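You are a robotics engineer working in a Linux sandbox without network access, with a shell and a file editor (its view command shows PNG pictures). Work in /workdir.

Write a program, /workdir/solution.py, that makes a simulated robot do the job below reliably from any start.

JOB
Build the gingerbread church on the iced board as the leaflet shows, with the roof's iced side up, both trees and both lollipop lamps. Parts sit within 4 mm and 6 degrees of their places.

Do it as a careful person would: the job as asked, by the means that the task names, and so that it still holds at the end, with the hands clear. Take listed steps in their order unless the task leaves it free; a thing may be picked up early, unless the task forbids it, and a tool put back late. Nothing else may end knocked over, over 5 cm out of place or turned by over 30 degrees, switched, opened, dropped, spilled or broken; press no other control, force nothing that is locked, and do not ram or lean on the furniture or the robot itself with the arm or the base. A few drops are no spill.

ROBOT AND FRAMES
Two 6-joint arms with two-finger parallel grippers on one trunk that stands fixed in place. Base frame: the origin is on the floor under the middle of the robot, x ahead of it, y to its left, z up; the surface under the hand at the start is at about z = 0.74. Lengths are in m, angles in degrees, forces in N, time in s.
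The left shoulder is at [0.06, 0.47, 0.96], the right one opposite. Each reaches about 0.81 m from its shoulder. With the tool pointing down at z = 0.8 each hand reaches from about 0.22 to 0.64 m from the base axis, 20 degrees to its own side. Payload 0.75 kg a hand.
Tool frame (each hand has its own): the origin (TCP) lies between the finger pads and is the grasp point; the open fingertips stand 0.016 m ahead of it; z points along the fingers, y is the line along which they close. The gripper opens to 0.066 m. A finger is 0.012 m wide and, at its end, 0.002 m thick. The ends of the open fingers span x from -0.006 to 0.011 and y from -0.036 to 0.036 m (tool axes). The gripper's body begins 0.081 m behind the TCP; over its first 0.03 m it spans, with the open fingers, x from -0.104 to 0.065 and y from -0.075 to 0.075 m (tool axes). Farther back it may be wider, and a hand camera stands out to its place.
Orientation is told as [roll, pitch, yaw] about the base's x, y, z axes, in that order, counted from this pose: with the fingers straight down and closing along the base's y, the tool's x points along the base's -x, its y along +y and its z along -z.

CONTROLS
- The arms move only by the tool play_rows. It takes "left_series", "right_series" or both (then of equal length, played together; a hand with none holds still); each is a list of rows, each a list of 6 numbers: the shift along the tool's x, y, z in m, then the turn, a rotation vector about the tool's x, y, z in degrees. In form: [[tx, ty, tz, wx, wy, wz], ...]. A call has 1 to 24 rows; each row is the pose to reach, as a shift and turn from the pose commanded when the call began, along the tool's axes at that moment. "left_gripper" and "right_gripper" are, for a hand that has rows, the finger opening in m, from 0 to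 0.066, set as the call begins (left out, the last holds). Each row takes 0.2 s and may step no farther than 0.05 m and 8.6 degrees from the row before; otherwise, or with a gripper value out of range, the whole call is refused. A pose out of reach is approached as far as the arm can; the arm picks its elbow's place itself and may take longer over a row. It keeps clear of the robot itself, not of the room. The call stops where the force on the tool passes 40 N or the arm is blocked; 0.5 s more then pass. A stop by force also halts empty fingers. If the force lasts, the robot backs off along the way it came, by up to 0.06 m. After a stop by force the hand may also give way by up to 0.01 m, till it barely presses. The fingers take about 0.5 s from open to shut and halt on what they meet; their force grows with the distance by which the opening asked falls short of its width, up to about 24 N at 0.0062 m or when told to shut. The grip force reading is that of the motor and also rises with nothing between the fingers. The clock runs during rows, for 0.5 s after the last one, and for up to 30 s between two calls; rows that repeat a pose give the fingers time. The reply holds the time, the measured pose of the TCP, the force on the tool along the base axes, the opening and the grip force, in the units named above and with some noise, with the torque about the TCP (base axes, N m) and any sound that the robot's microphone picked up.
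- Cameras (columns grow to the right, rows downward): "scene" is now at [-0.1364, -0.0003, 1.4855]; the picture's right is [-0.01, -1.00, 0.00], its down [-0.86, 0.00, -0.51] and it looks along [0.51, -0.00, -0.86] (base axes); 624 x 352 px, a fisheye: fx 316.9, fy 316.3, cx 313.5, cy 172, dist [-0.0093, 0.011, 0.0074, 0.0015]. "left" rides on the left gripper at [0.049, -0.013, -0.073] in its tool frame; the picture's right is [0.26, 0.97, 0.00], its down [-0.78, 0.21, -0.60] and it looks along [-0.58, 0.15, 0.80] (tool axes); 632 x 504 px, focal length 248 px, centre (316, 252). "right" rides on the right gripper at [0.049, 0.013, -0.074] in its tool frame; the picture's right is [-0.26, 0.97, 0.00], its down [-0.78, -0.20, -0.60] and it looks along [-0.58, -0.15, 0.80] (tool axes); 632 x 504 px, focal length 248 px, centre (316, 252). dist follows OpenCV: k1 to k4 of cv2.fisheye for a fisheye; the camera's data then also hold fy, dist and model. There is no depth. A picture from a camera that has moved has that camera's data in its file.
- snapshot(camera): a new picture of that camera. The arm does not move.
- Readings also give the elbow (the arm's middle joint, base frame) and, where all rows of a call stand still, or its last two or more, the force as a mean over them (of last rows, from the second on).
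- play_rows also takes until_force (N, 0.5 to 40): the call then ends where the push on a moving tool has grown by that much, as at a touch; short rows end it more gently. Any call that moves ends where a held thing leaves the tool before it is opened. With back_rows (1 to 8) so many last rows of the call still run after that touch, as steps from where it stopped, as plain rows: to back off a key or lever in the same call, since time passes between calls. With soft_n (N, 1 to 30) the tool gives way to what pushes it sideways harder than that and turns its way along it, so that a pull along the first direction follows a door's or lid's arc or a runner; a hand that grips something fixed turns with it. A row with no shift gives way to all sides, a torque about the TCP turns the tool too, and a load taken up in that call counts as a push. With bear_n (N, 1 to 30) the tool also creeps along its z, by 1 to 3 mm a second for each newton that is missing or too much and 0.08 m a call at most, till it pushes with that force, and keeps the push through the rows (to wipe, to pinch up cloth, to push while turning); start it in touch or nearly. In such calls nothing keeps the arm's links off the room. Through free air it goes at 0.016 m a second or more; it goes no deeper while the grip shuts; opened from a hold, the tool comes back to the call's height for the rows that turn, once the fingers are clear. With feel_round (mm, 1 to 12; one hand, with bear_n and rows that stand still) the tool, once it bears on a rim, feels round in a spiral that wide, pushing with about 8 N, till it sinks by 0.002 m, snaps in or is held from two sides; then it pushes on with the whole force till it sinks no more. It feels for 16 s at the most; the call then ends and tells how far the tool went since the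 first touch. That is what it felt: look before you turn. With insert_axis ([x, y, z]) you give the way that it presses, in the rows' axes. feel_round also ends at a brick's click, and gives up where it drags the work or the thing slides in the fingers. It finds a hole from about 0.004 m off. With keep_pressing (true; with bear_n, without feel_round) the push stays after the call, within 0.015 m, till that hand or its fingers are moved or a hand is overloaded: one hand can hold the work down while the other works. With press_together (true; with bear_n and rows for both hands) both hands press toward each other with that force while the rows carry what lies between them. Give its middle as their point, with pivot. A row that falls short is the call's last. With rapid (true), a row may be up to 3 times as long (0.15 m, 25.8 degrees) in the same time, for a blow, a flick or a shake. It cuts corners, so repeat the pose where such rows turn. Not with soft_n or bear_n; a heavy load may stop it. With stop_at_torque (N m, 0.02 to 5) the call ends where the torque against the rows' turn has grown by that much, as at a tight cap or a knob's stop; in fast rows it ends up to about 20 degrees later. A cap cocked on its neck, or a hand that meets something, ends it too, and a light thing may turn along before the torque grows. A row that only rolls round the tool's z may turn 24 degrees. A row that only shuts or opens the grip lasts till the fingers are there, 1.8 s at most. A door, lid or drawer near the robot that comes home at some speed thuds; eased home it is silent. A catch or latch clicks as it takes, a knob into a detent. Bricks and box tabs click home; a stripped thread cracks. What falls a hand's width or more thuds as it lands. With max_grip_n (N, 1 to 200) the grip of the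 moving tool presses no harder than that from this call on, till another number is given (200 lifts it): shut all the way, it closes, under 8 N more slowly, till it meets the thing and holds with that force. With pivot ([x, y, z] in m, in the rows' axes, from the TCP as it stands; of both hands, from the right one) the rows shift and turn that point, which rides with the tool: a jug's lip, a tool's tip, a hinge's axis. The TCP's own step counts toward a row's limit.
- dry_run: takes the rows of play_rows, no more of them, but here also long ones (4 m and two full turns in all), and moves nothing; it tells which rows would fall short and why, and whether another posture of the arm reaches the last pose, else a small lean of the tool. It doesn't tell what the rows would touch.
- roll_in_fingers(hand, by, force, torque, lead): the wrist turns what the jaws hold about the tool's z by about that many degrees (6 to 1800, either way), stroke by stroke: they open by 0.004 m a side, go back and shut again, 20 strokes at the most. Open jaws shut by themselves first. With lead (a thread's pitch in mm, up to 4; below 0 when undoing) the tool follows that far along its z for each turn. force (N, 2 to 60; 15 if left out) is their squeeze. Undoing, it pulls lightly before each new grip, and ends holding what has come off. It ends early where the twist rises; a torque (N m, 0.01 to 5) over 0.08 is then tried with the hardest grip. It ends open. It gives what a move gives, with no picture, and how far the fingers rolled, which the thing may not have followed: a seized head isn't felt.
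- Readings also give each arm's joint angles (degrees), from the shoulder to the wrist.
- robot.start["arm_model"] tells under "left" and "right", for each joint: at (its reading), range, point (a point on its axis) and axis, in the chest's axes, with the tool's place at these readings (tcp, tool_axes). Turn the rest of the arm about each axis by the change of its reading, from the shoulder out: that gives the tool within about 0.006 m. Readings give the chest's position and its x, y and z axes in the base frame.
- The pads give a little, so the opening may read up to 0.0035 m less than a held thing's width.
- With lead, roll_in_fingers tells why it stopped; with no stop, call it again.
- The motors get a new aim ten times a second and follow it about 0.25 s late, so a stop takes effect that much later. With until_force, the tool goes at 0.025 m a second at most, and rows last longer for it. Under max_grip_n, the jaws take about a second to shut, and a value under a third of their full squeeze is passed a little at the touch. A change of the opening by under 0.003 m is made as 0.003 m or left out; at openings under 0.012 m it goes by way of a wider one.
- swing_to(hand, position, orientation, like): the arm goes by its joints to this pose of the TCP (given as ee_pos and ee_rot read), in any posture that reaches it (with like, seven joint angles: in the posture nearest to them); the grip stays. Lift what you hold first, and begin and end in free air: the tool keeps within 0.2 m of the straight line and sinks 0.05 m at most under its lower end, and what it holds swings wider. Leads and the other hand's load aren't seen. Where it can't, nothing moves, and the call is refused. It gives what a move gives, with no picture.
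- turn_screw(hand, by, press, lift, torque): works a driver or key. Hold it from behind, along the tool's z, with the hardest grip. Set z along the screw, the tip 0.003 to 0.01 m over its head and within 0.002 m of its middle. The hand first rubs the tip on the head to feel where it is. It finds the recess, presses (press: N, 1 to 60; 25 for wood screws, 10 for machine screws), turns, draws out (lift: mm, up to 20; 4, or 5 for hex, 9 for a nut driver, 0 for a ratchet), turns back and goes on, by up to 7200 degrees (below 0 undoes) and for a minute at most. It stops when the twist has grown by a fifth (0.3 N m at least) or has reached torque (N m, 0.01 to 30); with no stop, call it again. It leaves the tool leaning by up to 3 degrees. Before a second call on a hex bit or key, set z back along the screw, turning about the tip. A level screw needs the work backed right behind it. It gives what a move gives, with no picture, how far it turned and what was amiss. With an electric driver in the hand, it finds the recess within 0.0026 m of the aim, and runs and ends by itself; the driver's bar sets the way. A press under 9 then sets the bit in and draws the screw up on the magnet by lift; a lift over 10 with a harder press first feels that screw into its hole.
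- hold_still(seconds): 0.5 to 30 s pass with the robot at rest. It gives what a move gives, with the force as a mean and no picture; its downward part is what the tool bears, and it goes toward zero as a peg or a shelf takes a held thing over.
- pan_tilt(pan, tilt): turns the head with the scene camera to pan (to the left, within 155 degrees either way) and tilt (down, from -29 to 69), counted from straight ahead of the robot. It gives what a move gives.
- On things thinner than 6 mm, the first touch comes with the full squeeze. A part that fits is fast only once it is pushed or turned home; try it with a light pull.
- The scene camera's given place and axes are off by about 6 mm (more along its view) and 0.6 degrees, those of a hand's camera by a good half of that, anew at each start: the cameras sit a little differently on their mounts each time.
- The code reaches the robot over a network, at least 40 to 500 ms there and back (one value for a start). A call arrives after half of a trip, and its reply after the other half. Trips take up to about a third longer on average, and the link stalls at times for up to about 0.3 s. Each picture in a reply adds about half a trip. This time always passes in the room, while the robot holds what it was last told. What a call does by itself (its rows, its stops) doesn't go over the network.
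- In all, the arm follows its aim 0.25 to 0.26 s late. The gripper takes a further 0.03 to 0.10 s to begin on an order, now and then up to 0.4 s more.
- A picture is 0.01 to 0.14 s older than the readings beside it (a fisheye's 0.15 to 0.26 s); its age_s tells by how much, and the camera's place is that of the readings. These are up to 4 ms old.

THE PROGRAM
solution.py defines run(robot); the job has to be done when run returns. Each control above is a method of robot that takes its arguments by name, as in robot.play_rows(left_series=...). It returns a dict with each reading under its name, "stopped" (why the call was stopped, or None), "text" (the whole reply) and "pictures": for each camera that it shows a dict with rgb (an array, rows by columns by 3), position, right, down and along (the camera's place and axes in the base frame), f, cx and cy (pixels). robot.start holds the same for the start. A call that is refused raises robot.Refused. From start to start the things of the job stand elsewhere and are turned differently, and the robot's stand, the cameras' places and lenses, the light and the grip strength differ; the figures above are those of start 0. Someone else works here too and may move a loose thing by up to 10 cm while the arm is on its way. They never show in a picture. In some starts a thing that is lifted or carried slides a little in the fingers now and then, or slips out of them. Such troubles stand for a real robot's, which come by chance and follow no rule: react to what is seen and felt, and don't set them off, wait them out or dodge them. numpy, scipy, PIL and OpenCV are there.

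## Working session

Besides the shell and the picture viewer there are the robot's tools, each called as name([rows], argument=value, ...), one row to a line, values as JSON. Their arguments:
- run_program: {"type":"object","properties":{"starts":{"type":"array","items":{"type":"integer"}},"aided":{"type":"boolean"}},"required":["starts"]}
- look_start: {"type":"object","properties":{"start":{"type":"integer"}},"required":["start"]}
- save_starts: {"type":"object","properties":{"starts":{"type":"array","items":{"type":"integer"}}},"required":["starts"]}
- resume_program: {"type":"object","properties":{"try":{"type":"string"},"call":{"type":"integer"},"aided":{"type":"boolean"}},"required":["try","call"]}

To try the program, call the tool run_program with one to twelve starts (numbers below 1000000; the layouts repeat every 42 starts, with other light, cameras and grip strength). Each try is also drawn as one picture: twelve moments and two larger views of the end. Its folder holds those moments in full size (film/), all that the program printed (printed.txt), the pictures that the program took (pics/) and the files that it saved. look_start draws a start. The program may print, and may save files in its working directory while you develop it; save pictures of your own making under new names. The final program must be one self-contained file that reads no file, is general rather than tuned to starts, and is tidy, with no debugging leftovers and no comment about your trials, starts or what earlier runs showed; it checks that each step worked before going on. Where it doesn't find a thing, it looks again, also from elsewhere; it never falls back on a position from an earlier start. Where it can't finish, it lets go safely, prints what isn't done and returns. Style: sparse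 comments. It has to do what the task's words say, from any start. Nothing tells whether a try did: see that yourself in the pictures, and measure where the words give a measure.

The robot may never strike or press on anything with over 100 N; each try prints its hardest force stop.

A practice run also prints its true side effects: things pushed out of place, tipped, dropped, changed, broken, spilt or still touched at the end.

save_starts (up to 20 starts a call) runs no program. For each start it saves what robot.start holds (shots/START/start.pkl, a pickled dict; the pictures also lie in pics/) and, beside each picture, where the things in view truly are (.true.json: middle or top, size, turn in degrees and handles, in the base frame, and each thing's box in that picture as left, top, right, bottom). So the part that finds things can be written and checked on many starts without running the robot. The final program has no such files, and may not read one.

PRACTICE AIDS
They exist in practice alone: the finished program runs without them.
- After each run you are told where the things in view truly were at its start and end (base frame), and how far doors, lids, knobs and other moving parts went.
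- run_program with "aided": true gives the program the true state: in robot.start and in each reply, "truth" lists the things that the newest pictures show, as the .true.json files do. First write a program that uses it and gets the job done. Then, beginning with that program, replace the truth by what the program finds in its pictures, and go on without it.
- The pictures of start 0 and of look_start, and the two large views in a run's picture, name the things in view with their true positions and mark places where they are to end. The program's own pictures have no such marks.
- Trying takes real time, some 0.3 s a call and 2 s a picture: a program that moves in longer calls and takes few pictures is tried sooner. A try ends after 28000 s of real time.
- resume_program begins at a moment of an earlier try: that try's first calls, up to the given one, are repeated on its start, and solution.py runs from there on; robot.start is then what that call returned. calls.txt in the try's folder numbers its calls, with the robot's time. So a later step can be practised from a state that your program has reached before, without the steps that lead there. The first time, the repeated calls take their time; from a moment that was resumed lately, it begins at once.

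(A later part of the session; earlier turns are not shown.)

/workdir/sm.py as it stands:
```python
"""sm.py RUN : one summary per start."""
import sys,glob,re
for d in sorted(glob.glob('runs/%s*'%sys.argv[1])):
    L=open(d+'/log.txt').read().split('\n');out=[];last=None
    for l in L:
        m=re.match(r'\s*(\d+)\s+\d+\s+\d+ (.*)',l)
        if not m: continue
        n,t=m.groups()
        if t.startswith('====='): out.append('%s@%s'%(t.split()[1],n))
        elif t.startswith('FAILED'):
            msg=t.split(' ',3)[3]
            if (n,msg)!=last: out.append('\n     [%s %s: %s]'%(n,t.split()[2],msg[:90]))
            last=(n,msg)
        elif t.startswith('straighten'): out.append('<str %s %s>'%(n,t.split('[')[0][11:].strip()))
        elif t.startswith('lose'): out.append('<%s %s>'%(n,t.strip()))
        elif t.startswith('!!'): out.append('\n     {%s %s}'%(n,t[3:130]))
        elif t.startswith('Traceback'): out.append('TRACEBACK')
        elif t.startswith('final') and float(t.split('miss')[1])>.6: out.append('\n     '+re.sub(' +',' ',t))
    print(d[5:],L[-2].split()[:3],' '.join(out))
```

run_program(starts=[172,181,183,189,190,192,193,194,197,199,201,202], aided=true)

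```text
start 172: the program ran to its end; ended at 2790 s after 975 calls; force stops 0; side effects: none; picture: runs/066_start172/film.png
truly, at the start (base frame, m): iced cake board middle [0.512, 0.081, 0.751], turned -88.0 degrees; gingerbread gable middle [0.56, 0.48, 0.804], turned 0.0 degrees; nave wall middle [0.56, 0.346, 0.781], turned 0.0 degrees; roof panel middle [0.39, 0.48, 0.785], turned 0.0 degrees; tower wall middle [0.569, -0.12, 0.81], turned 0.0 degrees; tower wall middle [0.57, -0.254, 0.81], turned 0.0 degrees; cookie tree half middle [0.454, -0.121, 0.779], turned 0.0 degrees; cookie tree half middle [0.455, -0.255, 0.785], turned 0.0 degrees; gingerbread gable middle [0.56, 0.414, 0.804], turned 0.0 degrees; nave wall middle [0.56, 0.28, 0.781], turned 0.0 degrees; roof panel middle [0.39, 0.414, 0.785], turned 0.0 degrees; tower wall middle [0.569, -0.186, 0.81], turned 0.0 degrees; tower wall middle [0.571, -0.32, 0.81], turned 0.0 degrees; cookie tree half middle [0.454, -0.187, 0.779], turned 0.0 degrees; cookie tree half middle [0.456, -0.321, 0.785], turned 0.0 degrees; lollipop middle [0.383, 0.315, 0.757], turned 96.0 degrees
truly, at the end (base frame, m): iced cake board middle [0.375, 0.082, 0.751], turned -88.0 degrees; nave wall middle [0.366, 0.038, 0.783], turned 91.0 degrees; roof panel middle [0.377, 0.038, 0.836], turned -88.0 degrees; tower wall middle [0.404, 0.139, 0.812], turned -178.0 degrees; tower wall middle [0.424, 0.161, 0.812], turned 92.0 degrees; cookie tree half middle [0.308, 0.06, 0.781], turned 92.0 degrees; cookie tree half middle [0.308, 0.06, 0.787], turned -178.0 degrees; lollipop middle [0.303, 0.188, 0.784], turned -103.0 degrees; gingerbread gable middle [0.404, 0.094, 0.806], turned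 2.0 degrees; roof panel middle [0.436, 0.04, 0.836], turned 92.0 degrees; tower wall middle [0.402, 0.179, 0.812], turned -178.0 degrees; tower wall middle [0.383, 0.159, 0.812], turned 90.0 degrees; cookie tree half middle [0.311, -0.018, 0.781], turned 92.0 degrees; lollipop middle [0.306, 0.131, 0.784], turned -7.0 degrees; peppermint stick middle [0.406, 0.039, 0.868], turned 92.0 degrees; tower cap middle [0.405, 0.157, 0.878], turned -178.0 degrees
calls 975 real 2605 s cpu 378

start 181: the program ran to its end; ended at 1603 s after 480 calls; force stops 0; side effects: none; picture: runs/066_start181/film.png
truly, at the start (base frame, m): iced cake board middle [0.462, 0.029, 0.751], turned -91.0 degrees; gingerbread gable middle [0.56, 0.43, 0.804], turned 0.0 degrees; nave wall middle [0.56, 0.296, 0.781], turned 0.0 degrees; roof panel middle [0.39, 0.43, 0.785], turned 0.0 degrees; tower wall middle [0.591, -0.174, 0.81], turned 4.0 degrees; tower wall middle [0.599, -0.308, 0.81], turned 4.0 degrees; cookie tree half middle [0.476, -0.182, 0.779], turned 4.0 degrees; cookie tree half middle [0.485, -0.316, 0.785], turned 4.0 degrees; lollipop middle [0.338, 0.212, 0.757], turned -77.0 degrees; gingerbread gable middle [0.56, 0.364, 0.804], turned 0.0 degrees; nave wall middle [0.56, 0.23, 0.781], turned 0.0 degrees; roof panel middle [0.39, 0.364, 0.785], turned 0.0 degrees; tower wall middle [0.595, -0.24, 0.81], turned 4.0 degrees; tower wall middle [0.604, -0.374, 0.81], turned 4.0 degrees; cookie tree half middle [0.48, -0.248, 0.779], turned 4.0 degrees; cookie tree half middle [0.489, -0.381, 0.785], turned 4.0 degrees
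truly, at the end (base frame, m): iced cake board middle [0.39, 0.034, 0.751], turned -91.0 degrees; gingerbread gable middle [0.418, -0.097, 0.798], turned 179.0 degrees; nave wall middle [0.56, 0.296, 0.781], turned 0.0 degrees; roof panel middle [0.39, 0.43, 0.785], turned 0.0 degrees; tower wall middle [0.591, -0.174, 0.81], turned 4.0 degrees; tower wall middle [0.599, -0.308, 0.81], turned 4.0 degrees; cookie tree half middle [0.476, -0.182, 0.779], turned 4.0 degrees; cookie tree half middle [0.485, -0.316, 0.785], turned 4.0 degrees; lollipop middle [0.338, 0.214, 0.757], turned -78.0 degrees; gingerbread gable middle [0.421, 0.043, 0.806], turned -1.0 degrees; nave wall middle [0.594, 0.095, 0.743], turned -111.0 degrees; roof panel middle [0.39, 0.364, 0.785], turned 0.0 degrees; tower wall middle [0.595, -0.24, 0.81], turned 4.0 degrees; tower wall middle [0.604, -0.374, 0.81], turned 4.0 degrees; cookie tree half middle [0.48, -0.248, 0.779], turned 4.0 degrees; cookie tree half middle [0.489, -0.381, 0.785], turned 4.0 degrees
Trying again: things do not look as expected around the held nave wall
Trying again: the gable was not found
Trying again: the gable was not found
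Trying again: the gable was not found
Trying again: the gable was not found
Giving up: the gable could not be put in its place
Not done: gable is not in its place.
Not done: nave wall is not in its place.
Not done: nave wall is not in its place.
Not done: lower tower wall is not in its place.
Not done: lower tower wall is not in its place.
Not done: upper tower wall is not in its place.
Not done: upper tower wall is not in its place.
Not done: roof panel is not in its place.
Not done: roof panel is not in its place.
Not done: cap is not in its place.
Not done: candy cane is not in its place.
Not done: spire is not in its place.
Not done: cross is not in its place.
Not done: lower tree half is not in its place.
Not done: lower tree half is not in its place.
Not done: upper tree half is not in its place.
Not done: upper tree half is not in its place.
Not done: lollipop is not in its place.
Not done: lollipop is not in its place.
calls 480 real 1715 s cpu 325

start 183: the program ran to its end; ended at 2563 s after 987 calls; force stops 0; side effects: none; picture: runs/066_start183/film.png
truly, at the start (base frame, m): iced cake board middle [0.435, 0.077, 0.751], turned -91.0 degrees; gingerbread gable middle [0.51, 0.48, 0.804], turned 0.0 degrees; nave wall middle [0.51, 0.346, 0.781], turned 0.0 degrees; roof panel middle [0.34, 0.48, 0.785], turned 0.0 degrees; tower wall middle [0.525, -0.119, 0.81], turned 5.0 degrees; tower wall middle [0.535, -0.253, 0.81], turned 5.0 degrees; cookie tree half middle [0.41, -0.129, 0.779], turned 5.0 degrees; cookie tree half middle [0.421, -0.262, 0.785], turned 5.0 degrees; lollipop middle [0.307, 0.314, 0.757], turned -75.0 degrees; gingerbread gable middle [0.51, 0.414, 0.804], turned 0.0 degrees; nave wall middle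 [0.51, 0.28, 0.781], turned 0.0 degrees; roof panel middle [0.34, 0.414, 0.785], turned 0.0 degrees; tower wall middle [0.53, -0.185, 0.81], turned 5.0 degrees; tower wall middle [0.541, -0.319, 0.81], turned 5.0 degrees; cookie tree half middle [0.415, -0.194, 0.779], turned 5.0 degrees; cookie tree half middle [0.426, -0.328, 0.785], turned 5.0 degrees
truly, at the end (base frame, m): iced cake board middle [0.36, 0.077, 0.751], turned -91.0 degrees; nave wall middle [0.348, 0.031, 0.783], turned 89.0 degrees; roof panel middle [0.359, 0.031, 0.836], turned -91.0 degrees; tower wall middle [0.391, 0.131, 0.812], turned 179.0 degrees; tower wall middle [0.411, 0.151, 0.812], turned 88.0 degrees; cookie tree half middle [0.291, 0.058, 0.781], turned -92.0 degrees; cookie tree half middle [0.291, 0.058, 0.787], turned 178.0 degrees; lollipop middle [0.295, 0.188, 0.784], turned 43.0 degrees; gingerbread gable middle [0.39, 0.085, 0.806], turned -1.0 degrees; tower wall middle [0.393, 0.171, 0.812], turned 179.0 degrees; tower wall middle [0.372, 0.152, 0.812], turned -93.0 degrees; cookie tree half middle [0.29, -0.02, 0.781], turned -92.0 degrees; lollipop middle [0.293, 0.131, 0.784], turned -86.0 degrees; peppermint stick middle [0.389, 0.032, 0.868], turned 89.0 degrees; tower cap middle [0.393, 0.15, 0.878], turned -2.0 degrees; waffle cone middle [0.394, 0.15, 0.921], turned -90.0 degrees
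calls 987 real 2712 s cpu 449

start 189: the program ran to its end; ended at 2513 s after 888 calls; force stops 0; side effects: none; picture: runs/066_start189/film.png
truly, at the start (base frame, m): iced cake board middle [0.405, 0.13, 0.751], turned -90.0 degrees; gingerbread gable middle [0.46, 0.53, 0.804], turned 0.0 degrees; nave wall middle [0.46, 0.396, 0.781], turned 0.0 degrees; roof panel middle [0.29, 0.53, 0.785], turned 0.0 degrees; tower wall middle [0.497, -0.061, 0.81], turned 1.0 degrees; tower wall middle [0.5, -0.194, 0.81], turned 1.0 degrees; cookie tree half middle [0.382, -0.063, 0.779], turned 1.0 degrees; cookie tree half middle [0.385, -0.197, 0.785], turned 1.0 degrees; lollipop middle [0.328, 0.305, 0.751], turned -155.0 degrees; gingerbread gable middle [0.46, 0.464, 0.804], turned 0.0 degrees; nave wall middle [0.46, 0.33, 0.781], turned 0.0 degrees; roof panel middle [0.29, 0.464, 0.785], turned 0.0 degrees; tower wall middle [0.499, -0.126, 0.81], turned 1.0 degrees; tower wall middle [0.502, -0.26, 0.81], turned 1.0 degrees; cookie tree half middle [0.384, -0.129, 0.779], turned 1.0 degrees; cookie tree half middle [0.387, -0.263, 0.785], turned 1.0 degrees
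truly, at the end (base frame, m): iced cake board middle [0.351, 0.13, 0.751], turned -90.0 degrees; nave wall middle [0.341, 0.085, 0.783], turned -90.0 degrees; roof panel middle [0.351, 0.084, 0.836], turned -90.0 degrees; tower wall middle [0.382, 0.184, 0.812], turned -179.0 degrees; tower wall middle [0.401, 0.206, 0.812], turned -90.0 degrees; cookie tree half middle [0.382, -0.063, 0.779], turned 1.0 degrees; cookie tree half middle [0.385, -0.197, 0.785], turned 1.0 degrees; lollipop middle [0.362, 0.624, 0.746], turned -115.0 degrees; gingerbread gable middle [0.381, 0.14, 0.806], turned 0.0 degrees; roof panel middle [0.41, 0.086, 0.836], turned 90.0 degrees; tower wall middle [0.382, 0.224, 0.812], turned -179.0 degrees; tower wall middle [0.362, 0.205, 0.812], turned -89.0 degrees; cookie tree half middle [0.384, -0.129, 0.779], turned 1.0 degrees; cookie tree half middle [0.387, -0.263, 0.785], turned 1.0 degrees; lollipop middle [0.293, 0.31, 0.754], turned -75.0 degrees; peppermint stick middle [0.381, 0.081, 0.868], turned 90.0 degrees
Trying again: the left arm stopped: stopped in row 18 (left hand): the held thing left the tool; the commanded pose is now the measured one
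Trying again: the spire was not found
Trying again: the spire was not found
Trying again: the spire was not found
Giving up: the spire could not be put in its place
Not done: spire is not in its place.
Not done: cross is not in its place.
Not done: lower tree half is not in its place.
Not done: lower tree half is not in its place.
Not done: upper tree half is not in its place.
Not done: upper tree half is not in its place.
Not done: lollipop is not in its place.
Not done: lollipop is not in its place.
calls 888 real 2701 s cpu 499

start 190: the program ran to its end; ended at 2794 s after 1037 calls; force stops 0; side effects: none; picture: runs/066_start190/film.png
truly, at the start (base frame, m): iced cake board middle [0.466, -0.018, 0.751], turned -94.0 degrees; gingerbread gable middle [0.51, 0.38, 0.804], turned 0.0 degrees; nave wall middle [0.51, 0.246, 0.781], turned 0.0 degrees; roof panel middle [0.34, 0.38, 0.785], turned 0.0 degrees; tower wall middle [0.532, -0.219, 0.81], turned 6.0 degrees; tower wall middle [0.545, -0.352, 0.81], turned 6.0 degrees; cookie tree half middle [0.418, -0.23, 0.779], turned 6.0 degrees; cookie tree half middle [0.431, -0.364, 0.785], turned 6.0 degrees; lollipop middle [0.313, 0.179, 0.757], turned -171.0 degrees; gingerbread gable middle [0.51, 0.314, 0.804], turned 0.0 degrees; nave wall middle [0.51, 0.18, 0.781], turned 0.0 degrees; roof panel middle [0.34, 0.314, 0.785], turned 0.0 degrees; tower wall middle [0.539, -0.285, 0.81], turned 6.0 degrees; tower wall middle [0.552, -0.418, 0.81], turned 6.0 degrees; cookie tree half middle [0.424, -0.296, 0.779], turned 6.0 degrees; cookie tree half middle [0.437, -0.429, 0.785], turned 6.0 degrees
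truly, at the end (base frame, m): iced cake board middle [0.352, -0.017, 0.751], turned -92.0 degrees; gingerbread gable middle [0.379, -0.118, 0.806], turned 178.0 degrees; nave wall middle [0.34, -0.061, 0.783], turned -91.0 degrees; roof panel middle [0.351, -0.064, 0.836], turned -92.0 degrees; tower wall middle [0.384, 0.037, 0.812], turned -2.0 degrees; tower wall middle [0.404, 0.057, 0.812], turned 88.0 degrees; cookie tree half middle [0.284, -0.035, 0.781], turned 89.0 degrees; cookie tree half middle [0.284, -0.036, 0.787], turned -1.0 degrees; lollipop middle [0.286, 0.038, 0.784], turned 20.0 degrees; nave wall middle [0.419, -0.065, 0.783], turned -92.0 degrees; roof panel middle [0.41, -0.064, 0.836], turned 88.0 degrees; tower wall middle [0.385, 0.077, 0.812], turned -2.0 degrees; tower wall middle [0.364, 0.058, 0.812], turned 89.0 degrees; cookie tree half middle [0.281, -0.114, 0.781], turned -92.0 degrees; cookie tree half middle [0.281, -0.113, 0.787], turned -1.0 degrees; peppermint stick middle [0.38, -0.064, 0.868], turned 88.0 degrees
Trying again: the right arm stopped: stopped in row 4 (right hand): the held thing left the tool; the commanded pose is now the measured one
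calls 1037 real 2975 s cpu 545

start 192: the program ran to its end; ended at 3060 s after 1107 calls; force stops 0; side effects: none; picture: runs/066_start192/film.png
truly, at the start (base frame, m): iced cake board middle [0.455, 0.08, 0.751], turned -90.0 degrees; gingerbread gable middle [0.51, 0.48, 0.804], turned 0.0 degrees; nave wall middle [0.51, 0.346, 0.781], turned 0.0 degrees; roof panel middle [0.34, 0.48, 0.785], turned 0.0 degrees; tower wall middle [0.559, -0.119, 0.81], turned 2.0 degrees; tower wall middle [0.565, -0.253, 0.81], turned 2.0 degrees; cookie tree half middle [0.444, -0.124, 0.779], turned 2.0 degrees; cookie tree half middle [0.45, -0.258, 0.785], turned 2.0 degrees; lollipop middle [0.394, 0.282, 0.757], turned 125.0 degrees; gingerbread gable middle [0.51, 0.414, 0.804], turned 0.0 degrees; nave wall middle [0.51, 0.28, 0.781], turned 0.0 degrees; roof panel middle [0.34, 0.414, 0.785], turned 0.0 degrees; tower wall middle [0.562, -0.185, 0.81], turned 2.0 degrees; tower wall middle [0.567, -0.319, 0.81], turned 2.0 degrees; cookie tree half middle [0.447, -0.19, 0.779], turned 2.0 degrees; cookie tree half middle [0.452, -0.324, 0.785], turned 2.0 degrees
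truly, at the end (base frame, m): iced cake board middle [0.356, 0.081, 0.751], turned -90.0 degrees; nave wall middle [0.346, 0.038, 0.783], turned -90.0 degrees; roof panel middle [0.356, 0.038, 0.836], turned -90.0 degrees; tower wall middle [0.387, 0.136, 0.812], turned -179.0 degrees; tower wall middle [0.367, 0.157, 0.812], turned -90.0 degrees; cookie tree half middle [0.289, 0.06, 0.781], turned 91.0 degrees; cookie tree half middle [0.288, 0.061, 0.787], turned 1.0 degrees; lollipop middle [0.287, 0.191, 0.784], turned -50.0 degrees; gingerbread gable middle [0.386, 0.092, 0.806], turned 0.0 degrees; roof panel middle [0.416, 0.037, 0.836], turned 90.0 degrees; tower wall middle [0.387, 0.176, 0.812], turned 180.0 degrees; tower wall middle [0.407, 0.156, 0.812], turned -90.0 degrees; cookie tree half middle [0.288, -0.017, 0.781], turned -90.0 degrees; cookie tree half middle [0.288, -0.017, 0.787], turned 0.0 degrees; lollipop middle [0.288, 0.133, 0.784], turned 150.0 degrees; peppermint stick middle [0.386, 0.036, 0.868], turned -90.0 degrees
Trying again: the fingers missed the upper tower wall
Trying again: things do not look as expected around the held upper tower wall
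Trying again: the left arm stopped: would meet the other arm
calls 1107 real 2984 s cpu 540

start 193: the program ran to its end; ended at 2537 s after 986 calls; force stops 0; side effects: none; picture: runs/066_start193/film.png
truly, at the start (base frame, m): iced cake board middle [0.392, 0.025, 0.751], turned -94.0 degrees; gingerbread gable middle [0.46, 0.43, 0.804], turned 0.0 degrees; nave wall middle [0.46, 0.296, 0.781], turned 0.0 degrees; roof panel middle [0.29, 0.43, 0.785], turned 0.0 degrees; tower wall middle [0.487, -0.172, 0.81], turned 3.0 degrees; tower wall middle [0.494, -0.306, 0.81], turned 3.0 degrees; cookie tree half middle [0.373, -0.177, 0.779], turned 3.0 degrees; cookie tree half middle [0.379, -0.311, 0.785], turned 3.0 degrees; lollipop middle [0.347, 0.23, 0.757], turned -171.0 degrees; gingerbread gable middle [0.46, 0.364, 0.804], turned 0.0 degrees; nave wall middle [0.46, 0.23, 0.781], turned 0.0 degrees; roof panel middle [0.29, 0.364, 0.785], turned 0.0 degrees; tower wall middle [0.491, -0.238, 0.81], turned 3.0 degrees; tower wall middle [0.497, -0.372, 0.81], turned 3.0 degrees; cookie tree half middle [0.376, -0.243, 0.779], turned 3.0 degrees; cookie tree half middle [0.382, -0.377, 0.785], turned 3.0 degrees
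truly, at the end (base frame, m): iced cake board middle [0.364, 0.037, 0.751], turned -94.0 degrees; gingerbread gable middle [0.386, -0.065, 0.806], turned 175.0 degrees; nave wall middle [0.349, -0.007, 0.783], turned -94.0 degrees; roof panel middle [0.36, -0.008, 0.836], turned -94.0 degrees; tower wall middle [0.399, 0.088, 0.812], turned 175.0 degrees; tower wall middle [0.42, 0.106, 0.812], turned 85.0 degrees; cookie tree half middle [0.295, 0.021, 0.781], turned 86.0 degrees; cookie tree half middle [0.295, 0.021, 0.787], turned 176.0 degrees; nave wall middle [0.43, -0.014, 0.783], turned -95.0 degrees; roof panel middle [0.42, -0.013, 0.836], turned 86.0 degrees; tower wall middle [0.402, 0.128, 0.812], turned 175.0 degrees; tower wall middle [0.381, 0.111, 0.812], turned 85.0 degrees; cookie tree half middle [0.289, -0.056, 0.781], turned -95.0 degrees; cookie tree half middle [0.288, -0.055, 0.787], turned -5.0 degrees; lollipop middle [0.304, 0.151, 0.784], turned 157.0 degrees; peppermint stick middle [0.39, -0.014, 0.868], turned 86.0 degrees
Trying again: the right arm stopped: stopped in row 8 (right hand): the held thing left the tool; the commanded pose is now the measured one
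calls 986 real 2547 s cpu 389

start 194: the program ran to its end; ended at 3057 s after 1098 calls; force stops 0; side effects: none; picture: runs/066_start194/film.png
truly, at the start (base frame, m): iced cake board middle [0.474, -0.02, 0.751], turned -90.0 degrees; gingerbread gable middle [0.51, 0.38, 0.804], turned 0.0 degrees; nave wall middle [0.51, 0.246, 0.781], turned 0.0 degrees; roof panel middle [0.34, 0.38, 0.785], turned 0.0 degrees; tower wall middle [0.54, -0.213, 0.81], turned 1.0 degrees; tower wall middle [0.543, -0.347, 0.81], turned 1.0 degrees; cookie tree half middle [0.425, -0.216, 0.779], turned 1.0 degrees; cookie tree half middle [0.428, -0.35, 0.785], turned 1.0 degrees; lollipop middle [0.297, 0.205, 0.757], turned -102.0 degrees; gingerbread gable middle [0.51, 0.314, 0.804], turned 0.0 degrees; nave wall middle [0.51, 0.18, 0.781], turned 0.0 degrees; roof panel middle [0.34, 0.314, 0.785], turned 0.0 degrees; tower wall middle [0.542, -0.279, 0.81], turned 1.0 degrees; tower wall middle [0.545, -0.413, 0.81], turned 1.0 degrees; cookie tree half middle [0.427, -0.282, 0.779], turned 1.0 degrees; cookie tree half middle [0.43, -0.416, 0.785], turned 1.0 degrees
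truly, at the end (base frame, m): iced cake board middle [0.358, -0.018, 0.751], turned -88.0 degrees; gingerbread gable middle [0.391, -0.118, 0.806], turned 2.0 degrees; nave wall middle [0.349, -0.063, 0.783], turned -88.0 degrees; roof panel middle [0.359, -0.064, 0.836], turned -88.0 degrees; tower wall middle [0.385, 0.038, 0.812], turned 0.0 degrees; tower wall middle [0.405, 0.057, 0.812], turned 90.0 degrees; cookie tree half middle [0.291, -0.041, 0.781], turned -88.0 degrees; cookie tree half middle [0.291, -0.042, 0.787], turned 2.0 degrees; lollipop middle [0.288, 0.032, 0.784], turned 104.0 degrees; nave wall middle [0.43, -0.061, 0.783], turned -89.0 degrees; roof panel middle [0.419, -0.059, 0.836], turned 92.0 degrees; tower wall middle [0.385, 0.077, 0.812], turned 0.0 degrees; tower wall middle [0.365, 0.057, 0.812], turned 89.0 degrees; cookie tree half middle [0.292, -0.119, 0.781], turned -88.0 degrees; cookie tree half middle [0.292, -0.12, 0.787], turned 2.0 degrees; lollipop middle [0.286, 0.089, 0.784], turned -13.0 degrees
Trying again: the right arm stopped: stopped in row 21 (right hand): the held thing left the tool; the commanded pose is now the measured one
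calls 1098 real 2969 s cpu 533

start 197: the program ran to its end; ended at 2659 s after 927 calls; force stops 0; side effects: none; picture: runs/066_start197/film.png
truly, at the start (base frame, m): iced cake board middle [0.547, 0.028, 0.751], turned -90.0 degrees; gingerbread gable middle [0.56, 0.43, 0.804], turned 0.0 degrees; nave wall middle [0.56, 0.296, 0.781], turned 0.0 degrees; roof panel middle [0.39, 0.43, 0.785], turned 0.0 degrees; tower wall middle [0.582, -0.173, 0.81], turned 3.0 degrees; tower wall middle [0.59, -0.307, 0.81], turned 3.0 degrees; cookie tree half middle [0.468, -0.179, 0.779], turned 3.0 degrees; cookie tree half middle [0.475, -0.313, 0.785], turned 3.0 degrees; gingerbread gable middle [0.56, 0.364, 0.804], turned 0.0 degrees; nave wall middle [0.56, 0.23, 0.781], turned 0.0 degrees; roof panel middle [0.39, 0.364, 0.785], turned 0.0 degrees; tower wall middle [0.586, -0.239, 0.81], turned 3.0 degrees; tower wall middle [0.593, -0.372, 0.81], turned 3.0 degrees; cookie tree half middle [0.471, -0.245, 0.779], turned 3.0 degrees; cookie tree half middle [0.478, -0.378, 0.785], turned 3.0 degrees; lollipop middle [0.417, 0.21, 0.757], turned 121.0 degrees
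truly, at the end (base frame, m): iced cake board middle [0.396, 0.031, 0.751], turned -88.0 degrees; gingerbread gable middle [0.429, -0.069, 0.806], turned -178.0 degrees; nave wall middle [0.388, -0.015, 0.783], turned -88.0 degrees; roof panel middle [0.398, -0.013, 0.836], turned -88.0 degrees; tower wall middle [0.424, 0.087, 0.812], turned -178.0 degrees; tower wall middle [0.443, 0.107, 0.812], turned 90.0 degrees; cookie tree half middle [0.329, 0.008, 0.781], turned 92.0 degrees; lollipop middle [0.325, 0.139, 0.784], turned 18.0 degrees; nave wall middle [0.467, -0.012, 0.783], turned -88.0 degrees; roof panel middle [0.457, -0.014, 0.836], turned 92.0 degrees; tower wall middle [0.424, 0.126, 0.812], turned -179.0 degrees; tower wall middle [0.403, 0.107, 0.812], turned 91.0 degrees; cookie tree half middle [0.331, -0.069, 0.781], turned 92.0 degrees; cookie tree half middle [0.331, -0.069, 0.787], turned 2.0 degrees; lollipop middle [0.326, 0.08, 0.784], turned 1.0 degrees; peppermint stick middle [0.428, -0.017, 0.868], turned 92.0 degrees
calls 927 real 2462 s cpu 372

start 199: the program ran to its end; ended at 2563 s after 1008 calls; force stops 0; side effects: none; picture: runs/066_start199/film.png
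truly, at the start (base frame, m): iced cake board middle [0.444, 0.029, 0.751], turned -89.0 degrees; gingerbread gable middle [0.51, 0.43, 0.804], turned 0.0 degrees; nave wall middle [0.51, 0.296, 0.781], turned 0.0 degrees; roof panel middle [0.34, 0.43, 0.785], turned 0.0 degrees; tower wall middle [0.536, -0.168, 0.81], turned 5.0 degrees; tower wall middle [0.548, -0.302, 0.81], turned 5.0 degrees; cookie tree half middle [0.421, -0.179, 0.779], turned 5.0 degrees; cookie tree half middle [0.433, -0.312, 0.785], turned 5.0 degrees; lollipop middle [0.378, 0.229, 0.757], turned 163.0 degrees; gingerbread gable middle [0.51, 0.364, 0.804], turned 0.0 degrees; nave wall middle [0.51, 0.23, 0.781], turned 0.0 degrees; roof panel middle [0.34, 0.364, 0.785], turned 0.0 degrees; tower wall middle [0.542, -0.234, 0.81], turned 5.0 degrees; tower wall middle [0.554, -0.367, 0.81], turned 5.0 degrees; cookie tree half middle [0.427, -0.244, 0.779], turned 5.0 degrees; cookie tree half middle [0.439, -0.378, 0.785], turned 5.0 degrees
truly, at the end (base frame, m): iced cake board middle [0.353, 0.03, 0.751], turned -89.0 degrees; gingerbread gable middle [0.383, -0.07, 0.806], turned 0.0 degrees; nave wall middle [0.343, -0.015, 0.783], turned -90.0 degrees; roof panel middle [0.353, -0.016, 0.836], turned -89.0 degrees; tower wall middle [0.382, 0.085, 0.812], turned 0.0 degrees; tower wall middle [0.402, 0.104, 0.812], turned 90.0 degrees; cookie tree half middle [0.286, 0.009, 0.781], turned 91.0 degrees; cookie tree half middle [0.286, 0.009, 0.787], turned 1.0 degrees; lollipop middle [0.286, 0.08, 0.784], turned 77.0 degrees; nave wall middle [0.423, -0.014, 0.783], turned -90.0 degrees; roof panel middle [0.412, -0.014, 0.836], turned 91.0 degrees; tower wall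 middle [0.382, 0.124, 0.812], turned -180.0 degrees; tower wall middle [0.363, 0.103, 0.812], turned -90.0 degrees; cookie tree half middle [0.285, -0.068, 0.781], turned -89.0 degrees; cookie tree half middle [0.285, -0.069, 0.787], turned 1.0 degrees; lollipop middle [0.283, 0.139, 0.784], turned -14.0 degrees
calls 1008 real 2679 s cpu 451

start 201: the program ran to its end; ended at 3096 s after 1022 calls; force stops 0; side effects: none; picture: runs/066_start201/film.png
truly, at the start (base frame, m): iced cake board middle [0.405, 0.03, 0.751], turned -90.0 degrees; gingerbread gable middle [0.46, 0.43, 0.804], turned 0.0 degrees; nave wall middle [0.46, 0.296, 0.781], turned 0.0 degrees; roof panel middle [0.29, 0.43, 0.785], turned 0.0 degrees; tower wall middle [0.498, -0.171, 0.81], turned 4.0 degrees; tower wall middle [0.508, -0.304, 0.81], turned 4.0 degrees; cookie tree half middle [0.383, -0.179, 0.779], turned 4.0 degrees; cookie tree half middle [0.393, -0.313, 0.785], turned 4.0 degrees; gingerbread gable middle [0.46, 0.364, 0.804], turned 0.0 degrees; nave wall middle [0.46, 0.23, 0.781], turned 0.0 degrees; roof panel middle [0.29, 0.364, 0.785], turned 0.0 degrees; tower wall middle [0.503, -0.236, 0.81], turned 4.0 degrees; tower wall middle [0.513, -0.37, 0.81], turned 4.0 degrees; cookie tree half middle [0.388, -0.245, 0.779], turned 4.0 degrees; cookie tree half middle [0.398, -0.379, 0.785], turned 4.0 degrees; lollipop middle [0.287, 0.247, 0.757], turned 149.0 degrees
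truly, at the end (base frame, m): iced cake board middle [0.351, 0.03, 0.751], turned -90.0 degrees; gingerbread gable middle [0.382, -0.07, 0.806], turned -180.0 degrees; nave wall middle [0.342, -0.014, 0.783], turned -90.0 degrees; roof panel middle [0.352, -0.014, 0.836], turned -90.0 degrees; tower wall middle [0.38, 0.086, 0.812], turned 0.0 degrees; tower wall middle [0.401, 0.107, 0.812], turned 90.0 degrees; cookie tree half middle [0.284, 0.01, 0.781], turned 90.0 degrees; cookie tree half middle [0.283, 0.01, 0.787], turned 0.0 degrees; lollipop middle [0.284, 0.14, 0.784], turned -31.0 degrees; nave wall middle [0.421, -0.015, 0.783], turned -90.0 degrees; roof panel middle [0.411, -0.014, 0.836], turned 90.0 degrees; tower wall middle [0.381, 0.127, 0.812], turned -179.0 degrees; tower wall middle [0.362, 0.106, 0.812], turned 88.0 degrees; cookie tree half middle [0.284, -0.068, 0.781], turned -90.0 degrees; cookie tree half middle [0.284, -0.067, 0.787], turned 1.0 degrees; lollipop middle [0.282, 0.082, 0.784], turned 26.0 degrees
Trying again: the fingers missed the lollipop
calls 1022 real 2830 s cpu 473

start 202: the program ran to its end; ended at 3036 s after 1126 calls; force stops 0; side effects: none; picture: runs/066_start202/film.png
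truly, at the start (base frame, m): iced cake board middle [0.505, 0.03, 0.751], turned -90.0 degrees; gingerbread gable middle [0.56, 0.43, 0.804], turned 0.0 degrees; nave wall middle [0.56, 0.296, 0.781], turned 0.0 degrees; roof panel middle [0.39, 0.43, 0.785], turned 0.0 degrees; tower wall middle [0.595, -0.16, 0.81], turned 3.0 degrees; tower wall middle [0.602, -0.293, 0.81], turned 3.0 degrees; cookie tree half middle [0.481, -0.165, 0.779], turned 3.0 degrees; cookie tree half middle [0.487, -0.299, 0.785], turned 3.0 degrees; lollipop middle [0.379, 0.34, 0.757], turned 82.0 degrees; gingerbread gable middle [0.56, 0.364, 0.804], turned 0.0 degrees; nave wall middle [0.56, 0.23, 0.781], turned 0.0 degrees; roof panel middle [0.39, 0.364, 0.785], turned 0.0 degrees; tower wall middle [0.599, -0.226, 0.81], turned 3.0 degrees; tower wall middle [0.605, -0.359, 0.81], turned 3.0 degrees; cookie tree half middle [0.484, -0.231, 0.779], turned 3.0 degrees; cookie tree half middle [0.49, -0.365, 0.785], turned 3.0 degrees
truly, at the end (base frame, m): iced cake board middle [0.404, 0.033, 0.751], turned -89.0 degrees; gingerbread gable middle [0.437, -0.066, 0.806], turned -178.0 degrees; nave wall middle [0.395, -0.012, 0.783], turned -88.0 degrees; roof panel middle [0.405, -0.013, 0.836], turned -88.0 degrees; tower wall middle [0.433, 0.088, 0.812], turned -179.0 degrees; tower wall middle [0.453, 0.108, 0.812], turned 91.0 degrees; cookie tree half middle [0.337, 0.011, 0.781], turned -89.0 degrees; cookie tree half middle [0.338, 0.011, 0.787], turned -178.0 degrees; lollipop middle [0.336, 0.084, 0.784], turned 9.0 degrees; nave wall middle [0.475, -0.01, 0.783], turned -88.0 degrees; roof panel middle [0.465, -0.01, 0.836], turned 92.0 degrees; tower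 wall middle [0.433, 0.129, 0.812], turned -179.0 degrees; tower wall middle [0.413, 0.109, 0.812], turned 91.0 degrees; cookie tree half middle [0.339, -0.067, 0.781], turned 92.0 degrees; cookie tree half middle [0.338, -0.068, 0.787], turned 1.0 degrees; lollipop middle [0.335, 0.14, 0.784], turned -45.0 degrees
calls 1126 real 3000 s cpu 554
```

```bash
cd /workdir; python3 sm.py 066 | cut -c1-260; python3 te.py 066 2>&1 | cut -c1-260
```

```text
066_start172 ['975', '2788', '2605'] 0@70 1@100 2@131 3@176 4@225 5@272 6@320 7@380 8@437 9@467 10@497 11@545 12@575 13@616 14@650 15@693 16@734 17@798 18@846 19@893 <911 lose lollipop> 
     final 10 cap [ 1.3 2.5 0.4 mm -0.1 -0.0 0.8 deg] miss 0.71 
     final 12 spire [ 1.6 3.1 1.0 mm 0.3 0.0 0.4 deg] miss 0.86 
     final 13 cross [ 1.9 2.7 0.3 mm -0.1 -0.1 0.3 deg] miss 0.83
066_start181 ['480', '1602', '1715'] 0@46 1@75 2@127 
     [169 measure_held: things do not look as expected around the held nave wall] 
     [170 seat: things do not look as expected around the held nave wall] <179 lose gable> 
     [230 search: the gable was not found] 1@232 <234 lose nave wall> 
     [323 search: the gable was not found] 1@324 
     [397 search: the gable was not found] 1@398 
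     [476 search: the gable was not found]
066_start183 ['987', '2563', '2712'] 0@46 1@78 2@109 3@154 4@208 5@257 6@309 7@369 8@427 9@456 10@489 11@523 12@549 13@593 14@628 15@663 16@698 17@739 18@782 <str 871 lollipop> <str 903 lollipop> 19@907 <920 lose lollipop> 
     final 12 spire [ 0.9 2.2 0.8 mm -0.0 -0.2 0.1 deg] miss 0.62 
     final 13 cross [ -0.2 2.7 -0.0 mm 0.1 0.1 -0.3 deg] miss 0.68
066_start189 ['888', '2513', '2701'] 
     [62 close_on: the fingers missed the lollipop] 
     [78 close_on: the fingers missed the lollipop] <96 lose lollipop> 0@105 1@138 2@170 3@233 4@276 5@324 6@373 7@428 8@508 9@542 10@573 11@605 12@640 
     {651 play_rows stopped in row 18 (left hand): the held thing left the tool; the commanded pose is now the measured one None ['stoppe} 
     [652 carry: the left arm stopped: stopped in row 18 (left hand): the held thing left the tool; the com] <652 lose spire> 
     [730 search: the spire was not found] 12@732 
     [808 search: the spire was not found] 12@810 
     [883 search: the spire was not found]
066_start190 ['1037', '2794', '2975'] 0@46 1@73 2@119 3@176 4@222 5@254 6@290 7@327 8@376 9@406 10@445 11@476 12@505 
     {514 play_rows stopped in row 4 (right hand): the held thing left the tool; the commanded pose is now the measured one None ['stoppe} 
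     [515 line: the right arm stopped: stopped in row 4 (right hand): the held thing left the tool; the co] 12@516 13@557 14@597 15@643 16@674 17@718 18@764 <str 842 lollipop> <str 874 lollipop> <str 906 lollipop> <str 945 lollipop> <str 975 lollipop> 19@978 
     final 12 spire [ -2.3 -1.3 0.5 mm -0.0 0.1 0.7 deg] miss 0.66 
     final 13 cross [ -1.8 -2.1 0.0 mm -0.1 -0.0 -0.1 deg] miss 0.70
066_start192 ['1107', '3059', '2984'] 0@48 1@79 2@110 3@159 4@206 5@255 6@306 
     [335 close_on: the fingers missed the upper tower wall] 6@338 
     [368 measure_held: things do not look as expected around the held upper tower wall] <368 lose upper tower wall> 6@397 7@460 8@503 9@540 10@572 11@624 12@658 13@698 14@743 15@779 16@811 17@858 18@902 <916 lose lollipop> 19@983 
     {1047 play_rows None None ['left hand out of reach, approached as far as the arm can: row 13 (row 13: the arm would meet the other ar} 
     {1052 play_rows None None ['left hand out of reach, approached as far as the arm can: row 1 (row 1: the arm would meet the other arm;} 
     [1053 line: the left arm stopped: would meet the other arm] <str 1092 lollipop> 
     final 13 cross [ -0.9 2.4 0.6 mm 0.3 -0.2 -0.5 deg] miss 0.63
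066_start193 ['986', '2536', '2547'] 
     [36 close_on: the board is not where it was] 0@40 1@73 2@106 3@158 4@205 5@256 6@318 7@388 8@445 9@484 10@517 11@568 12@602 
     {611 play_rows stopped in row 8 (right hand): the held thing left the tool; the commanded pose is now the measured one None ['stoppe} 
     [612 line: the right arm stopped: stopped in row 8 (right hand): the held thing left the tool; the co] <612 lose spire> 12@620 13@659 14@707 15@738 16@776 17@820 18@864 19@919 
     final 13 cross [ 2.5 1.3 -0.3 mm 0.2 0.1 -0.7 deg] miss 0.72
066_start194 ['1098', '3056', '2969'] 0@76 1@104 2@150 3@268 4@317 5@349 6@387 7@426 8@484 9@518 <str 550 roof panel> 10@551 <str 609 roof panel> 11@613 12@665 
     {676 play_rows stopped in row 21 (right hand): the held thing left the tool; the commanded pose is now the measured one None ['stopp} 
     [677 carry: the right arm stopped: stopped in row 21 (right hand): the held thing left the tool; the c] <677 lose spire> 12@689 13@723 14@759 15@795 16@836 17@892 18@932 <948 lose lollipop> <str 1040 lollipop> 19@1044
066_start197 ['927', '2657', '2462'] 0@46 1@76 2@121 3@167 4@215 5@266 6@314 7@383 8@440 9@474 10@503 11@529 12@566 13@600 14@640 15@679 16@712 17@760 18@802 <816 lose lollipop> 19@870
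066_start199 ['1008', '2563', '2679'] 0@46 1@84 2@127 3@182 4@234 5@271 6@321 7@378 8@445 9@477 10@508 11@555 12@584 13@619 14@656 15@692 16@729 17@776 18@821 <834 lose lollipop> <857 lose lollipop> <str 946 lollipop> 19@949
066_start201 ['1022', '3093', '2830'] 0@46 1@82 2@115 3@164 4@212 5@244 6@309 7@371 8@432 9@466 10@498 11@530 12@559 13@599 14@645 15@683 16@719 17@762 18@803 <816 lose lollipop> <str 901 lollipop> <str 931 lollipop> 19@933 
     [946 close_on: the fingers missed the lollipop] 19@951 <964 lose lollipop>
066_start202 ['1126', '3035', '3000'] <61 lose lollipop> 0@73 1@116 2@169 3@214 4@259 5@310 6@365 7@423 8@485 9@514 10@545 11@580 12@615 13@648 14@696 15@735 16@770 17@813 18@855 <876 lose lollipop> <str 959 lollipop> <str 989 lollipop> <str 1023 lollipop> 19@
     final 12 spire [ -2.4 -1.5 0.4 mm 0.1 0.1 -0.2 deg] miss 0.69 
     final 13 cross [ -2.5 -0.8 0.2 mm -0.0 0.0 -0.1 deg] miss 0.66
066_start172 upper walls true [-1.5  1.3] est [-1.9  1.2] | cap true [array([1.5, 2.7])] est [1.3 2.5] spire [1.6 3.1] cross [1.9 2.7] | worst cap [1.5 2.7] | lamps [3, 0] []
      stick [array([-0.5, -0.5])] est u -0.3 v -0.7 | panels [array([-0.4, -0.1]), array([-0.6,  0.1])] est u -1.1 -0.7
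066_start183 upper walls true [-0.7 -0.2] est [-0.7  0.1] | cap true [array([0.8, 1.4])] est [1.1 1.2] spire [0.9 2.2] cross [-0.2  2.7] | worst cone [0.8 2.4] | lamps [0, 0] [('cone', array([0.8, 2.4]), 0)]
      stick [array([-1.1,  0.2])] est u -0.8 v -0.0 | panels [array([ 0.2, -0.4]), array([ 0.6, -0.2])] est u 0.4 0.6
066_start190 upper walls true [-0.6 -0.3] est [-0.7  0.4] | cap true [] est [-0.9 -1.1] spire [-2.3 -1.3] cross [-1.8 -2.1] | worst panel [ 1.8 -0. ] | lamps [2, 0] []
      stick [array([ 1. , -0.6])] est u 1.5 v -0.2 | panels [array([ 0.1, -0.3]), array([ 1.8, -0. ])] est u 0.2 1.4
066_start192 upper walls true [-0.2  1.2] est [-0.5  1.2] | cap true [] est [0.2 1. ] spire [-0.6  1.8] cross [-0.9  2.4] | worst panel [-1.8 -0.5] | lamps [0, 0] []
      stick [array([ 0.3, -0.1])] est u -0.1 v -0.2 | panels [array([-0.6,  0.3]), array([-1.8, -0.5])] est u 0.0 -1.7
066_start193 upper walls true [0.8 1.3] est [0.2 1.5] | cap true [] est [1.  0.5] spire [1.6 1.2] cross [2.5 1.3] | worst stick [ 3.7 -0.2] | lamps [2, 0] []
      stick [array([ 3.7, -0.2])] est u -0.3 v -0.1 | panels [array([0.5, 0.1]), array([-0. , -0.9])] est u -0.2 -0.5
066_start194 upper walls true [ 0.5 -0.2] est [0.1 0.7] | cap true [] est [-0.8 -0.5] spire [-0.7 -1.7] cross [-0.5 -1.3] | worst panel [-2.4  0.3] | lamps [0, 0] []
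      stick [] est u 0.4 v 0.5 | panels [array([-2.4,  0.3]), array([ 0.6, -0.7])] est u -1.4 0.3
066_start197 upper walls true [-0.3 -0.8] est [0.  0.1] | cap true [] est [0.3 0.7] spire [0.9 0.7] cross [1.5 1.6] | worst stick [3.8 0.4] | lamps [0, 0] []
      stick [array([3.8, 0.4])] est u 0.8 v 0.6 | panels [array([ 1.7, -0.1]), array([-1.1,  0.1])] est u 1.6 -1.2
066_start199 upper walls true [1.6 0.3] est [1.1 0.7] | cap true [] est [0.1 1.4] spire [0.  0.4] cross [0.8 0.5] | worst tower wall [2.  0.8] | lamps [3, 0] []
      stick [] est u 1.5 v -0.6 | panels [array([-0.6, -0.8]), array([ 0.9, -0.6])] est u -0.6 1.2
066_start201 upper walls true [-1.3  0.5] est [-1.   0.9] | cap true [] est [-1.4  1.2] spire [-1.1 -0.1] cross [-0.8 -0.7] | worst tower wall [-1.8  0.1] | lamps [0, 0] []
      stick [] est u -1.7 v -0.1 | panels [array([-0.7,  0. ]), array([-0.9,  0.2])] est u -0.2 -0.8
066_start202 upper walls true [0.2 0.8] est [0.3 1.1] | cap true [] est [-1.7 -1.5] spire [-2.4 -1.5] cross [-2.5 -0.8] | worst lollipop [1.2 1.6] | lamps [0, 2] []
      stick [] est u 1.2 v -0.4 | panels [array([-0.5,  0.1]), array([ 0.9, -0.8])] est u -0.8 0.6
```

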